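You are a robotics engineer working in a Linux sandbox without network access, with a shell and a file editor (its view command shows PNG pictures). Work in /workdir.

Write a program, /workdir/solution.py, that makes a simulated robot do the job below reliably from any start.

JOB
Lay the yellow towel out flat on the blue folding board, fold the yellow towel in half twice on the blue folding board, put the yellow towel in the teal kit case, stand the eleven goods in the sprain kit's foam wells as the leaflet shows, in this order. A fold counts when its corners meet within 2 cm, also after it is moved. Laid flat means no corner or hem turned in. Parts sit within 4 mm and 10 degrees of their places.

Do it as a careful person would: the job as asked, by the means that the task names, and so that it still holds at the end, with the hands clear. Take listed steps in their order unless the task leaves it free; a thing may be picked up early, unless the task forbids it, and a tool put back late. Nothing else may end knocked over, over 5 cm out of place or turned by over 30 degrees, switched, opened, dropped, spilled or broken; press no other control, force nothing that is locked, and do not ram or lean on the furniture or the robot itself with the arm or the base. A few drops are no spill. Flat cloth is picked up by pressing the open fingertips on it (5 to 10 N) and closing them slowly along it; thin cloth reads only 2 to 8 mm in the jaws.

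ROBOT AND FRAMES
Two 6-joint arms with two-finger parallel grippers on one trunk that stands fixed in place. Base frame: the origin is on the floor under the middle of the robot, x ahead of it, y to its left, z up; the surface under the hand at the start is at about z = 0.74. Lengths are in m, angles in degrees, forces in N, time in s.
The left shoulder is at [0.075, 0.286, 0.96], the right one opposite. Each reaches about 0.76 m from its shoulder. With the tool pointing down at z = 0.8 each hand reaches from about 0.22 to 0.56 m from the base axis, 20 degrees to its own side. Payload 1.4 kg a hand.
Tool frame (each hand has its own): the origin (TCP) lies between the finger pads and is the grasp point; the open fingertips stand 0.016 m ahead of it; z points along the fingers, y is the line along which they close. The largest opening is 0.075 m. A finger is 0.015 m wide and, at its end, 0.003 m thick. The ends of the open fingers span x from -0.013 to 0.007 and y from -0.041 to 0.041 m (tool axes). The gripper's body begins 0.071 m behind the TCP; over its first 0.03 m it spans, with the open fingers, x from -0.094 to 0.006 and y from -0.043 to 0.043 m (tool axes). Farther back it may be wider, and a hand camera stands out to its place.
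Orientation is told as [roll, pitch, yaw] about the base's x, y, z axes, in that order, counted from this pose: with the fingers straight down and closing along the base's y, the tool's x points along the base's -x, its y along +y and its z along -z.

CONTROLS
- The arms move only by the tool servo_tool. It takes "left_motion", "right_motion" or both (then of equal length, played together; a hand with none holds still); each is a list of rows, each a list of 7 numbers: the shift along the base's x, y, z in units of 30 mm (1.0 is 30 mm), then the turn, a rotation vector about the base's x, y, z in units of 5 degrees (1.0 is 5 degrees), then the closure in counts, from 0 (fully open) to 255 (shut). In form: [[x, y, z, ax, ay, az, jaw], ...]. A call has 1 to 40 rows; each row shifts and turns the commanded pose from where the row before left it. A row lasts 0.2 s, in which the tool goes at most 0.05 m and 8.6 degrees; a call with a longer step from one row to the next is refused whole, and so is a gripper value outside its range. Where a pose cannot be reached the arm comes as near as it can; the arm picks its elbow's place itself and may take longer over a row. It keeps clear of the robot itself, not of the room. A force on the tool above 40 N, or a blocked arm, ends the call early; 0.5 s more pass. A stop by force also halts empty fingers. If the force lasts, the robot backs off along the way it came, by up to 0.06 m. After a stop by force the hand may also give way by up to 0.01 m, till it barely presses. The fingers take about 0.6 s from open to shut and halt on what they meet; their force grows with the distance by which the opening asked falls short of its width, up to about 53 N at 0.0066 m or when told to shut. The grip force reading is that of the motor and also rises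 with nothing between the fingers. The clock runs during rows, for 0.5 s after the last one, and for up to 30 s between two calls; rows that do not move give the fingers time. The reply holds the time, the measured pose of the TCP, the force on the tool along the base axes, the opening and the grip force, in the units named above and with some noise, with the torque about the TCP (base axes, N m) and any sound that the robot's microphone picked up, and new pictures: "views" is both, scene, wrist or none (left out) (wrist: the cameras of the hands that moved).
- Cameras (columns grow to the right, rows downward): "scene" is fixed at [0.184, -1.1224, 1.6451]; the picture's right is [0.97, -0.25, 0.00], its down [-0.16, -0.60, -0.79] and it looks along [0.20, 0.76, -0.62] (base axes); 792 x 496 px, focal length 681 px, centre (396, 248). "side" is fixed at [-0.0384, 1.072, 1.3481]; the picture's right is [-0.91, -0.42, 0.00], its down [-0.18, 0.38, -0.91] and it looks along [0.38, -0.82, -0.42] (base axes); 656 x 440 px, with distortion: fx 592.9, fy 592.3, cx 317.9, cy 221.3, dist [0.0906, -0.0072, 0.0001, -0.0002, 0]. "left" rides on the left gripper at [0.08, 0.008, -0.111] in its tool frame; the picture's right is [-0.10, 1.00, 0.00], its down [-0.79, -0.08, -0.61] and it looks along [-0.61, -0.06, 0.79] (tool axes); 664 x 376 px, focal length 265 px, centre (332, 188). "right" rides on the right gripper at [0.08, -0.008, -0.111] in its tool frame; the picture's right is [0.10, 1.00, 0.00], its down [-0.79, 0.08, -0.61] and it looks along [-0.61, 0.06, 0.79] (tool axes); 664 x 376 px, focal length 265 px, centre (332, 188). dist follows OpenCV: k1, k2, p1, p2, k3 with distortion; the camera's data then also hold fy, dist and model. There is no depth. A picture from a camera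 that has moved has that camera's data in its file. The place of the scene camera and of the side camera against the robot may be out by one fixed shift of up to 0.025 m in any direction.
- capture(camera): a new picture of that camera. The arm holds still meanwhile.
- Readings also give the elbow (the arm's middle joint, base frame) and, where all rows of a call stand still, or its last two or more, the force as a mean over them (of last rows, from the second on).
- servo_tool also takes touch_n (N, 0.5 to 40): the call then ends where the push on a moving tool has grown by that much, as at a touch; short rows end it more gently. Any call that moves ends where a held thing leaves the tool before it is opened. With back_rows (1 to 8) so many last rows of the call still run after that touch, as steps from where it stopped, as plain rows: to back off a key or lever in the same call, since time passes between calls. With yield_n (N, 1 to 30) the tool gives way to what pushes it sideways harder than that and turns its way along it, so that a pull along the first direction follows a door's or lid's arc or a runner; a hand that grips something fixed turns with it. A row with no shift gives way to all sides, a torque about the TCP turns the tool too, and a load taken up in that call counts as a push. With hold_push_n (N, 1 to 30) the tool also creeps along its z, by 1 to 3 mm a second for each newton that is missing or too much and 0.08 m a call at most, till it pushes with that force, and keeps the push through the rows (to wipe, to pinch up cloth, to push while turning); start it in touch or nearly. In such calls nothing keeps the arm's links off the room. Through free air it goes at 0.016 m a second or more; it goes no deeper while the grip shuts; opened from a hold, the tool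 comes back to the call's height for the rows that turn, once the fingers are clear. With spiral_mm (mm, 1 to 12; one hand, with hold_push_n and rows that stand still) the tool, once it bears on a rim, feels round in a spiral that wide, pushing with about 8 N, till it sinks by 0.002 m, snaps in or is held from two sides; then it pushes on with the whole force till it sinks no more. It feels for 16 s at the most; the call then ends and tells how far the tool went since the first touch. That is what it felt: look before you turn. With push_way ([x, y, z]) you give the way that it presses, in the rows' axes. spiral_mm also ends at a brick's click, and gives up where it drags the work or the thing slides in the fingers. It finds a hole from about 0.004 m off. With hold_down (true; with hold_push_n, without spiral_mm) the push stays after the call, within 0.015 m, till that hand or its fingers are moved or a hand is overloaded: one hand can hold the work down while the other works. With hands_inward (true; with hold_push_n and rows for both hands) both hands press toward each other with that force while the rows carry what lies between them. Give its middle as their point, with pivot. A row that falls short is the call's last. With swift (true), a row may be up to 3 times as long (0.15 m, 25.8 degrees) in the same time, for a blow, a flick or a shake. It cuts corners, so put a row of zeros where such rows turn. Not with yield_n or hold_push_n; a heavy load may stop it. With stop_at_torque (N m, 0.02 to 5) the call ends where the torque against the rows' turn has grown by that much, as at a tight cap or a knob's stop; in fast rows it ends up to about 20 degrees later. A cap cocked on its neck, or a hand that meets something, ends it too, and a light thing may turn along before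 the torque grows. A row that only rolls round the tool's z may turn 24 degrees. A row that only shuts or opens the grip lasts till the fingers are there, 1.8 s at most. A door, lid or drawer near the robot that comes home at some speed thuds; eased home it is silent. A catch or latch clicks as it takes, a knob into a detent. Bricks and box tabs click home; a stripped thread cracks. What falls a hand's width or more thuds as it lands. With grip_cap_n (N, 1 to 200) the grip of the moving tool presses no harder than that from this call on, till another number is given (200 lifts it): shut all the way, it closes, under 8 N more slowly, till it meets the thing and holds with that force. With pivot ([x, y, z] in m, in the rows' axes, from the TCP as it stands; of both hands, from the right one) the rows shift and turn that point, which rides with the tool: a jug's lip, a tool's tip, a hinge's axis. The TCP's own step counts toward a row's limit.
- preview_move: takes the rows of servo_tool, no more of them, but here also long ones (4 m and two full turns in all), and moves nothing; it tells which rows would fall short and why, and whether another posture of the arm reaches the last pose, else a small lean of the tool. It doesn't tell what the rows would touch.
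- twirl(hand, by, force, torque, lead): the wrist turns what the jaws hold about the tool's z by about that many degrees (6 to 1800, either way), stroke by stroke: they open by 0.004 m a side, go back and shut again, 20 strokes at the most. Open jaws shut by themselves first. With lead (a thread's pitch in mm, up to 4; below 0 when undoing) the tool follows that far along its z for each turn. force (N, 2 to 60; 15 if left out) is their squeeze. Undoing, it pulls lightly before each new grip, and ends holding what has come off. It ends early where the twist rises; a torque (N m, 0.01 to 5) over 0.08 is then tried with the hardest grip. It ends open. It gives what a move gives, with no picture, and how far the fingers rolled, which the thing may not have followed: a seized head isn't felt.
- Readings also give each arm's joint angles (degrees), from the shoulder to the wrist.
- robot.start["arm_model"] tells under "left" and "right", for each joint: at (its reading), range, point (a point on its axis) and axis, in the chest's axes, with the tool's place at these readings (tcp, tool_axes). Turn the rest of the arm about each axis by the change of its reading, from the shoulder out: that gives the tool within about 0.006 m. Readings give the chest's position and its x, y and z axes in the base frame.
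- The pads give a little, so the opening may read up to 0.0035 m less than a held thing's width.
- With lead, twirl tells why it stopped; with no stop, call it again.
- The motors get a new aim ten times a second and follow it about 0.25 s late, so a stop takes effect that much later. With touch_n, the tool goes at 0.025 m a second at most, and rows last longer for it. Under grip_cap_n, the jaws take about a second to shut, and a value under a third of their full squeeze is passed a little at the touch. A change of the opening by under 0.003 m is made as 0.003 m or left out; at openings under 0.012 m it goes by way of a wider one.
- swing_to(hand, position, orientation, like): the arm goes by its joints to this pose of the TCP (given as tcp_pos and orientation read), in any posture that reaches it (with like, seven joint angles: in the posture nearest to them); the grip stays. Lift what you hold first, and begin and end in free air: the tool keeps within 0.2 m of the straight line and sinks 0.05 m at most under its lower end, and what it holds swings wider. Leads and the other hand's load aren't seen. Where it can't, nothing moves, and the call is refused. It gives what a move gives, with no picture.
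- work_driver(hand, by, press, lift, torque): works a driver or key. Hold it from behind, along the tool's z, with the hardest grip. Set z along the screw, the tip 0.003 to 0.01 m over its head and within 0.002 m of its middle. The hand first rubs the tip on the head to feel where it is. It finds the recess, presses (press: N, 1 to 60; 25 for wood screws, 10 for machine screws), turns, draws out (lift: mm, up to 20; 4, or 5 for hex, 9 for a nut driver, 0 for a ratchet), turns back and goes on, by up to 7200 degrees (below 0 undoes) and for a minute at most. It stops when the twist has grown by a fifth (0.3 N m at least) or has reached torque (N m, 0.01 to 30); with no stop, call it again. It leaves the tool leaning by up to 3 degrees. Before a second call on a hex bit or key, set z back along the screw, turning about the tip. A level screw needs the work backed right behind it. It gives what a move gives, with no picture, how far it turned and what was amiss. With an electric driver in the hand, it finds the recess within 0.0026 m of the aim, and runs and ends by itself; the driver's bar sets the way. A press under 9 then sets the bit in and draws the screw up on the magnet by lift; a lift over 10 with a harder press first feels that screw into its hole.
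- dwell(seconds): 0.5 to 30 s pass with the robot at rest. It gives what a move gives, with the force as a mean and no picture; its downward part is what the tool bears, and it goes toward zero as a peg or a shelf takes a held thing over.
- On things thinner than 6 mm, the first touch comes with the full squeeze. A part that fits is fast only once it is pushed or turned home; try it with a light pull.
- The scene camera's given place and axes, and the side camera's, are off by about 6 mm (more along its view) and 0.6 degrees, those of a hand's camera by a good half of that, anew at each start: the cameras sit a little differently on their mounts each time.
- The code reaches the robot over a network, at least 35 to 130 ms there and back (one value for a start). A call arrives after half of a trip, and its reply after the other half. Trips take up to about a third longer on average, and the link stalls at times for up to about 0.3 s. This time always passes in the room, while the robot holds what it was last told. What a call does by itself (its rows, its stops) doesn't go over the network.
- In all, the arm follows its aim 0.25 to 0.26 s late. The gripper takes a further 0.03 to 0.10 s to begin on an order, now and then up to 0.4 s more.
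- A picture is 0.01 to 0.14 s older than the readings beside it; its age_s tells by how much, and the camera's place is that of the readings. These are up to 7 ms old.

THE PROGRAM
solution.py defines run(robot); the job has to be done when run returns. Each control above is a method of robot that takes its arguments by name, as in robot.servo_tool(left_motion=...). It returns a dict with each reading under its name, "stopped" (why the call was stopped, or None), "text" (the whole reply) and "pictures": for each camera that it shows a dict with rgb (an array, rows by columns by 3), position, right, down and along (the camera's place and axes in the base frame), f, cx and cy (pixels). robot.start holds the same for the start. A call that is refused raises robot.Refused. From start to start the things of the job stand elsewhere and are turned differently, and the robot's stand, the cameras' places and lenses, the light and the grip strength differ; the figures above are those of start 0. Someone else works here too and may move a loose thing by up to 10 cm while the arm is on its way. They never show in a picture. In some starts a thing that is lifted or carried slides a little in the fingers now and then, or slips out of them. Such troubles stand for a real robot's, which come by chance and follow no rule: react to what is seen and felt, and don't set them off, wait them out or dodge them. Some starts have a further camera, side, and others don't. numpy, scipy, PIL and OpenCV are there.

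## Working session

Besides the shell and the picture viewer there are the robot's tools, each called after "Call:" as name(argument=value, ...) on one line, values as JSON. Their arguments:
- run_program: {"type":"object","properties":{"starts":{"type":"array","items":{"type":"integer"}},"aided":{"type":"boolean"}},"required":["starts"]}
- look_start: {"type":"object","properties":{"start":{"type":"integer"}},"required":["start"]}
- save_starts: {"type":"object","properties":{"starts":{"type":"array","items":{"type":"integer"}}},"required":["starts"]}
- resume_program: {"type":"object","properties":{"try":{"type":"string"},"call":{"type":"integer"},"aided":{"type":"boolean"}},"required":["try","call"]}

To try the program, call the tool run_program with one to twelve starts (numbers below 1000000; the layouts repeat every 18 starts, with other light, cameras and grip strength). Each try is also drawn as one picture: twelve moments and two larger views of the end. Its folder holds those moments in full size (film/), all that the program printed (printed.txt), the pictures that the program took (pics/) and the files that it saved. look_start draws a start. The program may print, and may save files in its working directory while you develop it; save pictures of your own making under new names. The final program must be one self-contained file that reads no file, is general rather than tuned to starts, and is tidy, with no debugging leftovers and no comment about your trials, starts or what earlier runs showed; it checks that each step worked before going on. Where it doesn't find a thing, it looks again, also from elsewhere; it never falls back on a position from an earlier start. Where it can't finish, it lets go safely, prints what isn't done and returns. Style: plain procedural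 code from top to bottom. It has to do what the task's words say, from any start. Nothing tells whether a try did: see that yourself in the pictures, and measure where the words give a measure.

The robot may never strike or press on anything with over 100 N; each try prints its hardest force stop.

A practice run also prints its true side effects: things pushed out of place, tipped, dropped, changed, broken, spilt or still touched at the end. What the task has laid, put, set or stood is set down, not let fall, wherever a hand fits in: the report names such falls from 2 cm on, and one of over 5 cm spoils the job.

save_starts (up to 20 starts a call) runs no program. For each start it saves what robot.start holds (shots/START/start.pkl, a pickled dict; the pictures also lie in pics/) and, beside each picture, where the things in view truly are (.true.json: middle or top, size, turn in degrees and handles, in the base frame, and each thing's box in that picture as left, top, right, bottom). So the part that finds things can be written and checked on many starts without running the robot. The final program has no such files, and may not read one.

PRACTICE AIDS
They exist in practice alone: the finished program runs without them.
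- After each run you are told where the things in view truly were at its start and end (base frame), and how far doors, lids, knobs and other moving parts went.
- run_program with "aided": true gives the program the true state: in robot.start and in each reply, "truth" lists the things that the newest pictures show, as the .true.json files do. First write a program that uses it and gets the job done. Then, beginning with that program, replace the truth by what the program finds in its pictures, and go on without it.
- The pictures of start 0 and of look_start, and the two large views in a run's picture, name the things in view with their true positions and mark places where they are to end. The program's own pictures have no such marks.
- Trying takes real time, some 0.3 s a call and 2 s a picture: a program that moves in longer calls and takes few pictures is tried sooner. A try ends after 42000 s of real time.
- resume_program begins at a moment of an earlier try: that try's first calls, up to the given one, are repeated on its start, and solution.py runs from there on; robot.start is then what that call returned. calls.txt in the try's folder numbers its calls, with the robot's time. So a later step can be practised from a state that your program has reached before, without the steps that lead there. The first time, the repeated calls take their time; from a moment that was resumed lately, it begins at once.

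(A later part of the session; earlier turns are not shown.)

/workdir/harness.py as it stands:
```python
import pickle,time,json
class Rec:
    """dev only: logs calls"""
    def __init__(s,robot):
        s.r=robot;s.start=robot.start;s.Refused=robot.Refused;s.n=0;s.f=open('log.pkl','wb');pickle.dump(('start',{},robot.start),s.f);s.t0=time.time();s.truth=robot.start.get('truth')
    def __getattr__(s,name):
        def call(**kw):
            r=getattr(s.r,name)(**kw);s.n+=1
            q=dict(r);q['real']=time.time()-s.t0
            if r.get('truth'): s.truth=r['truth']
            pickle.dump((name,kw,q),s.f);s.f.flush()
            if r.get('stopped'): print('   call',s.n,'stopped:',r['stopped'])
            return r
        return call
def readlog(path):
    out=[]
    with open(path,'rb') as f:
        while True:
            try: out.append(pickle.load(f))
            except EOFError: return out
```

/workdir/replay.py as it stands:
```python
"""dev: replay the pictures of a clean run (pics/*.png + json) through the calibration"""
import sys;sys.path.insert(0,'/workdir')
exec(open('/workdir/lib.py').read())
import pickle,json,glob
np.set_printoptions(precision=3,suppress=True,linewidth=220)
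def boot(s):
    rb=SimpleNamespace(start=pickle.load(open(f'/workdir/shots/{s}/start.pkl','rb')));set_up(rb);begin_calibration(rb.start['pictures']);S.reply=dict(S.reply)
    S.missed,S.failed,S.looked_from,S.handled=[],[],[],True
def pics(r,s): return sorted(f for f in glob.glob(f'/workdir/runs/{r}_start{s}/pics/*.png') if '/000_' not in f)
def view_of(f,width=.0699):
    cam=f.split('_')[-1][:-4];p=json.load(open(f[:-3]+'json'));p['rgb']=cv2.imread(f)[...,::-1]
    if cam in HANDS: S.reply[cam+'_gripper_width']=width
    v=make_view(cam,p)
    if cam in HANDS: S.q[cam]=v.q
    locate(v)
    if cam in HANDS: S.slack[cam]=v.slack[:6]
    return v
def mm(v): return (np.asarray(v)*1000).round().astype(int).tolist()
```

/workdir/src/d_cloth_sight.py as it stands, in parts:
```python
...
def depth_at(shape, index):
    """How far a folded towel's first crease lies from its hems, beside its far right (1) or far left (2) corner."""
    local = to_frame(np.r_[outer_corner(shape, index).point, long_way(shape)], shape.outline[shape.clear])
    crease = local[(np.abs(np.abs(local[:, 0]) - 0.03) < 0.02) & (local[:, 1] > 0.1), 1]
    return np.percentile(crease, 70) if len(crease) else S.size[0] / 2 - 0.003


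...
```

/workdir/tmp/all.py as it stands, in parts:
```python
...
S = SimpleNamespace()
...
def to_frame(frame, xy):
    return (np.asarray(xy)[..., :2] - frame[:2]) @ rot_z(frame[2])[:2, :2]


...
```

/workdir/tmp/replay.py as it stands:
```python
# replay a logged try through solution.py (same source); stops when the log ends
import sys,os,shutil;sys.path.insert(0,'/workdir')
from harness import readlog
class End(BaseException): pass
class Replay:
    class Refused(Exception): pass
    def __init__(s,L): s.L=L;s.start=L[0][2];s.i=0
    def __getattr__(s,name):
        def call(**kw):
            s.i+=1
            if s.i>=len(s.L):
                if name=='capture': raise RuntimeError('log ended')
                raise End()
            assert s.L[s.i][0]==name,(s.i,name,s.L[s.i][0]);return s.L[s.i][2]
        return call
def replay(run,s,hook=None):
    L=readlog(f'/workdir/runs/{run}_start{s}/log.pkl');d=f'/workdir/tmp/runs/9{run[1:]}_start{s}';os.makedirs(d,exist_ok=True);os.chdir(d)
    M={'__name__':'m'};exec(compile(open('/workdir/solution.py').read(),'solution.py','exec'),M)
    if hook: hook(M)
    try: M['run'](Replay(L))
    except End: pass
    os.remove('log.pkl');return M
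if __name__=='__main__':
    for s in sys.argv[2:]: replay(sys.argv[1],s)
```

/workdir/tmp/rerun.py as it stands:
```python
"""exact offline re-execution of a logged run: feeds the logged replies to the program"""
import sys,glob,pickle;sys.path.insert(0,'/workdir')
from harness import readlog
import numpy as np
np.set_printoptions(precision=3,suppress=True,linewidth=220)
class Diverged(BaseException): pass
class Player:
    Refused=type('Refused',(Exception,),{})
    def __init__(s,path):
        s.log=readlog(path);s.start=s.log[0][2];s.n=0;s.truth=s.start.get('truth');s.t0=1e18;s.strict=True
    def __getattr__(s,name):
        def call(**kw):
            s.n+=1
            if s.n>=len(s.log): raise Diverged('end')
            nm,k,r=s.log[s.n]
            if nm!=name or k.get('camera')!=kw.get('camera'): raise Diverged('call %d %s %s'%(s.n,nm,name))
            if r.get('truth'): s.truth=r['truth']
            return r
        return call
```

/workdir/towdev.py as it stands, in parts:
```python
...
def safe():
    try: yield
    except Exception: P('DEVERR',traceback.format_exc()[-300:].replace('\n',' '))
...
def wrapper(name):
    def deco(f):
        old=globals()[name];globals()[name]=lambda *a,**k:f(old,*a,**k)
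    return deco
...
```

```bash
cd /workdir; python3 tmp/mc2.py; python3 tmp/w12.py | tail -8; python3 tmp/w14.py
```

```text
mu 1.8 5.8 2 7 12.6 ok1 0.9 true ok 0.57
now                                s2 0.61 s3 0.75 all 0.41  fail 0.159 (bay 0.139)  mean bay gap 15.9
 new 17 15.5                       s2 0.49 s3 0.57 all 0.25  fail 0.069 (bay 0.055)  mean bay gap 14.6
 new 17.5 14.5                     s2 0.54 s3 0.47 all 0.22  fail 0.061 (bay 0.045)  mean bay gap 14.3
 new 16 15                         s2 0.40 s3 0.56 all 0.20  fail 0.059 (bay 0.047)  mean bay gap 14.4
mu -2.5 4.5 2 7 12.6 ok1 0.9 true ok 0.64
now                                s2 0.66 s3 0.75 all 0.44  fail 0.107 (bay 0.079)  mean bay gap 15.0
 new 17 15.5                       s2 0.52 s3 0.65 all 0.30  fail 0.058 (bay 0.040)  mean bay gap 14.2
 new 17.5 14.5                     s2 0.56 s3 0.54 all 0.27  fail 0.054 (bay 0.033)  mean bay gap 13.8
 new 16 15                         s2 0.42 s3 0.63 all 0.24  fail 0.049 (bay 0.034)  mean bay gap 13.9
mu -2.5 4.5 2 4.8 12.6 ok1 0.95 true ok 0.66
now                                s2 0.67 s3 0.75 all 0.48  fail 0.089 (bay 0.064)  mean bay gap 14.8
 new 17 15.5                       s2 0.53 s3 0.66 all 0.33  fail 0.050 (bay 0.033)  mean bay gap 14.0
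 new 17.5 14.5                     s2 0.57 s3 0.55 all 0.30  fail 0.046 (bay 0.028)  mean bay gap 13.6
 new 16 15                         s2 0.43 s3 0.65 all 0.27  fail 0.043 (bay 0.029)  mean bay gap 13.7
mu -2.5 4.5 0 7 12.6 ok1 0.9 true ok 0.6
now                                s2 0.66 s3 0.70 all 0.42  fail 0.099 (bay 0.080)  mean bay gap 15.1
 new 17 15.5                       s2 0.52 s3 0.60 all 0.28  fail 0.050 (bay 0.038)  mean bay gap 14.2
 new 17.5 14.5                     s2 0.57 s3 0.50 all 0.25  fail 0.044 (bay 0.030)  mean bay gap 13.8
 new 16 15                         s2 0.43 s3 0.59 all 0.23  fail 0.042 (bay 0.033)  mean bay gap 13.9
mu -2.5 4.5 4 7 12.6 ok1 0.9 true ok 0.64
now                                s2 0.62 s3 0.78 all 0.43  fail 0.126 (bay 0.081)  mean bay gap 15.0
 new 17 15.5                       s2 0.46 s3 0.68 all 0.28  fail 0.074 (bay 0.044)  mean bay gap 14.2
 new 17.5 14.5                     s2 0.51 s3 0.58 all 0.26  fail 0.072 (bay 0.039)  mean bay gap 13.9
 new 16 15                         s2 0.37 s3 0.66 all 0.22  fail 0.063 (bay 0.039)  mean bay gap 14.0
mu -2.5 4.5 0 7 14.6 ok1 0.81 true ok 0.68
now                                s2 0.73 s3 0.79 all 0.47  fail 0.110 (bay 0.075)  mean bay gap 14.8
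 new 17 15.5                       s2 0.61 s3 0.69 all 0.34  fail 0.068 (bay 0.041)  mean bay gap 14.0
 new 17.5 14.5                     s2 0.65 s3 0.60 all 0.31  fail 0.065 (bay 0.036)  mean bay gap 13.7
 new 16 15                         s2 0.51 s3 0.68 all 0.28  fail 0.059 (bay 0.036)  mean bay gap 13.8
mu -2.5 4.5 3 7 10.6 ok1 0.94 true ok 0.55
now                                s2 0.57 s3 0.66 all 0.35  fail 0.109 (bay 0.090)  mean bay gap 15.5
 new 17 15.5                       s2 0.41 s3 0.56 all 0.22  fail 0.051 (bay 0.040)  mean bay gap 14.5
 new 17.5 14.5                     s2 0.46 s3 0.45 all 0.19  fail 0.043 (bay 0.032)  mean bay gap 14.0
 new 16 15                         s2 0.32 s3 0.55 all 0.16  fail 0.043 (bay 0.034)  mean bay gap 14.2
   17   274    -1   -10     0    -1    -5     6    -5   -10    12    17    17    99
   19   298     9    -3     0     0    -8     7    -0   -11    11    17    20   110
   20   277     3    -7     0    -1     1     8     2   -16    17    26     9   104
   21   296     1    -8     0     0    -2     3    -7   -10    12    30    12   109
r [  5.6 286.8   2.7  -4.4  -0.5  -0.7  -4.4   4.7  -3.3 -11.5  16.7   8.7  17.5 108.7] [ 7.  10.9  2.9  2.6  0.8  2.5  3.9  3.1  3.6  4.1  6.7  8.1  4.3  8.5] 0.09523809523809523
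[ 1.    0.05  0.17 -0.41 -0.02  0.06  0.12  0.33 -0.1  -0.14 -0.2   0.78 -0.23 -0.23]
l [ -1.9 287.2   1.3  -4.5   1.2   5.5   0.8   1.2  -0.8  14.   23.6   1.1  13.4 116.4] [ 4.8 10.4  3.9  3.3  1.4  4.   1.7  3.2  2.3  3.7  8.5  5.8  5.6 10.5] 0.0
[ 1.    0.35  0.1  -0.13  0.31 -0.4   0.12  0.16 -0.13 -0.09  0.1   0.41  0.08  0.34]
['split', 'depth', 'goalerr', 'pinch', 'up', 'down', 'release', 'seenerr', 'endx', 'endy', 'endz', 'd', 'height', 'midz', 'reach', 'tilt', 'roll', 'turn', 'aim', 'run']
r 67 {'reach': (637.0, 36.0), 'tilt': (42.0, 9.0), 'roll': (-29.0, 5.0), 'turn': (-8.0, 4.0), 'aim': (-14.0, 3.0), 'run': (32.0, 6.0)}
   split {'goalerr': 0.24, 'pinch': -0.33, 'seenerr': 0.36, 'd': 0.82, 'height': -0.34, 'run': 0.25}
   release {'d': 0.32, 'aim': 0.42}
   d {'split': 0.82, 'down': 0.38, 'release': 0.32, 'endz': -0.23, 'height': -0.26, 'run': 0.46}
[590.  31. -23.  -4.] split-aim 19.0 10.6 d 7.2 rel -3.4
[604.  35. -25.  -6.] split-aim 19.4 5.8 d 8.9 rel -3.0
[629.  39. -29.  -6.] split-aim 20.9 7.4 d 5.5 rel -6.3
[648.  45. -29. -10.] split-aim 20.3 6.5 d 7.7 rel -5.4
[665.  48. -31. -11.] split-aim 17.7 8.5 d 7.2 rel -4.4
[692.  56. -37. -14.] split-aim 17.9 8.3 d 7.2 rel -3.1
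l 67 {'reach': (482.0, 22.0), 'tilt': (9.0, 1.0), 'roll': (-9.0, 1.0), 'turn': (-0.0, 0.0), 'aim': (-2.0, 4.0), 'run': (32.0, 6.0)}
   split {'depth': 0.37, 'up': 0.24, 'down': -0.37, 'd': 0.5, 'midz': 0.27}
   release {'seenerr': 0.29, 'endy': 0.31}
   d {'split': 0.5, 'goalerr': -0.25, 'up': 0.23, 'down': 0.4, 'seenerr': -0.24, 'height': -0.32, 'reach': -0.27}
```

```bash
cd /workdir; cat > exp44.py <<'EOF'
# towel only, forced redo from the bay, lenient stage 2
DEV.force=99;LIMIT[0]=100*60
@wrapper('lowest_corner')
def _(old,shape,index,stage,corner,top):
    r=old(shape,index,stage,corner,top)
    with safe():
        if stage>1: P('lowest',stage,(r*1000).round(1).tolist(),'cov',(to_frame(np.r_[corner.point,corner.axis],S.covered[2])*1000).round(1).tolist() if 2 in S.covered else None,'depths %.1f %.1f'%(S.depth*1000,depth_at(shape,2)*1000),'lag %.1f'%(S.lag*1000))
    return r
@wrapper('corner_gap')
def _(old,shape,index,stage):
    r=old(shape,index,stage)
    return .01 if stage==2 and r<.025 else r
@wrapper('pinch_right_side')
def _(old,shape,beside,layers,width):
    r=old(shape,beside,layers,width)
    with safe():
        if layers==2: P('strip depths %.1f %.1f'%(depth_at(r[0],1)*1000,depth_at(r[0],2)*1000))
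    return r
@wrapper('stand_goods')
def _(old): pass
EOF
cat > solution.py <<'EOF'
import sys,os;sys.path.insert(0,'/workdir')
for f in ('lib','devlib','towdev','exp44'): exec(open('/workdir/%s.py'%f).read())
job=run
def run(robot):
    try: job(Rec(robot));P('\nDONE')
    except Exception: P(traceback.format_exc()[-500:])
EOF
cat > tmp/dry44.py <<'EOF'
# offline: replay a logged aided run through the new code as far as it goes (replies are the logged ones)
import sys;sys.path.insert(0,'/workdir')
exec(open('/workdir/tmp/rerun.py').read())
import os;os.makedirs('/workdir/tmp/runs/000_start%s'%sys.argv[1],exist_ok=True);os.chdir('/workdir/tmp/runs/000_start%s'%sys.argv[1])
for f in ('lib','devlib','towdev','exp44'): exec(open('/workdir/%s.py'%f).read())
try: run(Player('/workdir/runs/040_start%s/log.pkl'%sys.argv[1]))
except Diverged as e: print('diverged',e)
EOF
for s in 112 113 116 117 118 119 120 123; do echo $s $(grep -c '^\[L1' runs/040_start$s/dev.txt) $(grep -c '^\[L2' runs/040_start$s/dev.txt) $(grep -c '^\[bay' runs/040_start$s/dev.txt); done; df -h /workdir | tail -1
```

```text
112 11 3 1
113 22 3 1
116 11 5 3
117 8 1 1
118 2 1 1
119 2 1 1
120 5 1 1
123 4 3 1
/dev/vda        252G   24G   59G  29% /
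```

```bash
cd /workdir; (timeout 500 python3 tmp/dry44.py 118 2>&1 | tail -5; cut -c1-220 tmp/runs/000_start118/dev.txt | tail -24) 
```

```text
diverged call 71 capture servo_tool
before [[446, 458, 3], [378, 359, 2], [427, 231, 19], [513, 413, 4]]
close l 8.1 t7 s-18,0 z2
after [[442, 460, 3], [377, 359, 2], [431, 229, 20], [515, 409, 4]]
held l 7.0 d[51 68]

[tail m2 c22 t49 r-16666666636685646 sp0.63/0.58 v111]
before [[356, 468, 3], [336, 261, 3], [466, 300, 3], [424, 489, 3]]
close r 3.8 t47 s2,-5 z2
after [[356, 470, 3], [319, 289, 25], [469, 303, 3], [424, 490, 3]]
held r 3.8 d[ 21 142]

[apex m3 c36 t79 r-16666666636685646 sp0.57/0.65 v11]
before [[386, 383, 3], [294, 169, 22], [529, 293, 3], [398, 462, 3]]
close l 6.2 t9 s-9,1 z0
after [[387, 382, 3], [292, 171, 23], [504, 312, 23], [404, 461, 4]]
held l 5.4 d[ 19 127]

[L1 m4 c54 t126 r-16666666636685646 sp0.98/0.99 v111]
snapshot 54
before [[293, 157, 3], [583, 168, 3], [578, 441, 3], [284, 435, 3]]
close r 5.1 t20 s0,2 z2 l 3.8 t9 s0,2 z0
after [[315, 159, 20], [582, 167, 3], [574, 445, 3], [310, 429, 35]]
held r 5.1 d[ 24 248] l 3.8 d[ 15 256]
flip 1 [('r', array([293., 164.]), array([31., 17.]), array([582., 169.])), ('l', array([285., 436.]), array([ 27., -18.]), array([576., 444.]))]
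```

```bash
cd /workdir; diff tmp/src_040/e_towel.py tmp/src_042/e_towel.py; sed -n 62,80p runs/040_start118/calls.txt | cut -c1-140
```

```text
5c5
< BESIDE, PINCHED, TOWEL_TIME = 0.017, 0.031, 2600
---
> BESIDE, PINCHED, TOWEL_TIME = 0.017, 0.031, 4500
187c187
<     return np.array([np.clip(0.266, near + 0.018, near + 2 * BOARD_HALF[0] - depth - 0.006),
---
>     return np.array([np.clip(0.266, near + 0.018, near + 2 * BOARD_HALF[0] - depth - 0.011),
291c291
<     choice = best_hem(shape) if shape.spread > 0.6 and S.relaid < (5 if shape.spread > 0.93 else 3) else None
---
>     choice = best_hem(shape) if shape.spread > 0.6 and S.relaid < (8 if shape.spread > 0.93 else 3) else None
367c367
<          {"right": (-0.0135, 0.0125), "left": (0.001, 0.0115)})
---
>          {"right": (-0.0175, 0.014), "left": (0.0015, 0.013)})
397,398c397,398
<     flip({"left": grip}, {"left": goal}, 2, {"left": (-0.0075, -0.0035)})
<     S.covered = {2: from_frame(np.r_[goal.point, goal.axis], (-0.002, -0.008))}
---
>     flip({"left": grip}, {"left": goal}, 2, {"left": (-0.0055, -0.0055)})
>     S.covered = {2: from_frame(np.r_[goal.point, goal.axis], (-0.002, -0.009))}
417a418,422
> def time_spent():
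>     """What share of the time allowed for the towel has gone by."""
>     return (S.reply["clock"] - S.begun) / TOWEL_TIME
> 
> 
426c431
<             and all(corner_gap(shape, index, layers) < gap + S.leeway for index in corners))
---
>             and all(corner_gap(shape, index, layers) < gap + 0.003 * time_spent() for index in corners))
431,433c436,438
<     S.picks, S.relaid, S.lies, S.covered, S.leeway = 1, 0, "heap", {}, 0.0
<     stages, layers, points, begun = [-1], 1, patch(near_right(0.285) + 0.14, 0.15), S.reply["clock"]
<     while S.reply["clock"] - begun < TOWEL_TIME:
---
>     S.picks, S.relaid, S.lies, S.covered, S.begun = 1, 0, "heap", {}, S.reply["clock"]
>     stages, layers, points = [-1], 1, patch(near_right(0.285) + 0.14, 0.15)
>     while time_spent() < 1:
441c446
<             S.lies, S.leeway = "folded", S.leeway + 0.0007
---
>             S.lies = "folded"
62 148.1 s servo_tool
63 148.1 s capture
64 152.0 s servo_tool
65 152.0 s capture
66 152.2 s capture
67 156.0 s servo_tool
68 157.2 s servo_tool
69 158.2 s servo_tool
70 159.3 s servo_tool
71 159.4 s capture
72 162.6 s servo_tool
73 169.2 s servo_tool
74 173.0 s servo_tool
75 173.1 s capture
76 175.1 s servo_tool
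77 175.1 s capture
78 178.8 s servo_tool
79 178.8 s capture
80 182.1 s servo_tool
```

```bash
cd /workdir; cat > tmp/dry44.py <<'EOF'
import sys;sys.path.insert(0,'/workdir')
exec(open('/workdir/tmp/rerun.py').read())
class Loose(Player):
    def __getattr__(s,name):
        def call(**kw):
            if s.n+1>=len(s.log): raise Diverged('end')
            if name!='capture' and s.log[s.n+1][0]=='capture': return s.last
            while True:
                s.n+=1;nm,k,r=s.log[s.n]
                if nm==name and k.get('camera')==kw.get('camera'): break
                if nm=='capture': raise Diverged('call %d'%s.n)
            if r.get('truth'): s.truth=r['truth']
            if name!='capture': s.last=r
            return r
        return call
import os;os.makedirs('/workdir/tmp/runs/000_start%s'%sys.argv[1],exist_ok=True);os.chdir('/workdir/tmp/runs/000_start%s'%sys.argv[1])
for f in ('lib','devlib','towdev','exp44'): exec(open('/workdir/%s.py'%f).read())
try: run(Loose('/workdir/runs/040_start%s/log.pkl'%sys.argv[1]))
except Diverged as e: print('diverged',e)
EOF
(timeout 500 python3 tmp/dry44.py 118 2>&1 | tail -5; cut -c1-200 tmp/runs/000_start118/dev.txt | tail -32) 
```

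```text
diverged call 128
gap 10.3
top h2 [-6.  0.] true 11 [[4, -8], [-8, -5]]
gap 9.5
stage 1 True
before [[576, 178, 21], [573, 167, 3], [582, 445, 3], [580, 452, 22]]
close l 8.4 t14 s-13,-2 z1
after [[571, 193, 37], [554, 186, 20], [584, 436, 3], [582, 443, 22]]
held l 7.6 d[39 52]
strip depths 145.7 147.6
flip 2 [('l', array([585., 172.]), array([-55.,  49.]), array([588., 457.]))]
end [('l', array([536., 397., 771.]), array([588., 447.]))] [[585, 381, 41], [571, 373, 26], [585, 436, 3], [585, 443, 17]]
mid [('l', [590.0, 449.0], [[583, 299, 114], [566, 291, 99], [584, 436, 3], [582, 443, 22]]), ('l', [593.0, 445.0], [[581, 377, 56], [565, 369, 41], [584, 436, 3], [584, 444, 19]])]

[L4 m6 c102 t213 r-16666666636685646 sp0.24/0.28 v11] [ 4 14] [[589, 446, 20], [584, 433, 24], [585, 436, 3], [586, 444, 11]] [0.144 0.145]
snapshot 102
top h3 [ -2. -12.] true 13 [[-2, -12], [-2, -4], [1, -2], [-3, -15]]
lowest 2 [-1.4, -10.1] cov [-2.0, -10.1] depths 147.6 144.5 lag 0.6
gap 12.2
stage 2 True
before [[589, 446, 20], [584, 433, 24], [585, 436, 3], [586, 444, 11]]
close l 10.5 t13 s-6,1 z6
after [[587, 437, 18], [581, 424, 23], [584, 423, 3], [585, 433, 9]]
held l 10.0 d[107 113]

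[bay m7 c123 t250 r-16666666636685646 sp0.23/0.25 v11] [ 4 14] [[462, 76, 16], [458, 63, 22], [460, 68, 1], [461, 72, 8]] [0.141 0.145]
snapshot 123
top h4 [ -4. -14.] true 13 [[-2, -9], [-1, -5], [0, -1], [-4, -14]]
lowest 3 [-7.9, -2.0] cov None depths 147.6 140.8 lag 0.6
gap 14.6
stage 3 True
FORCED
stage 2 False
```

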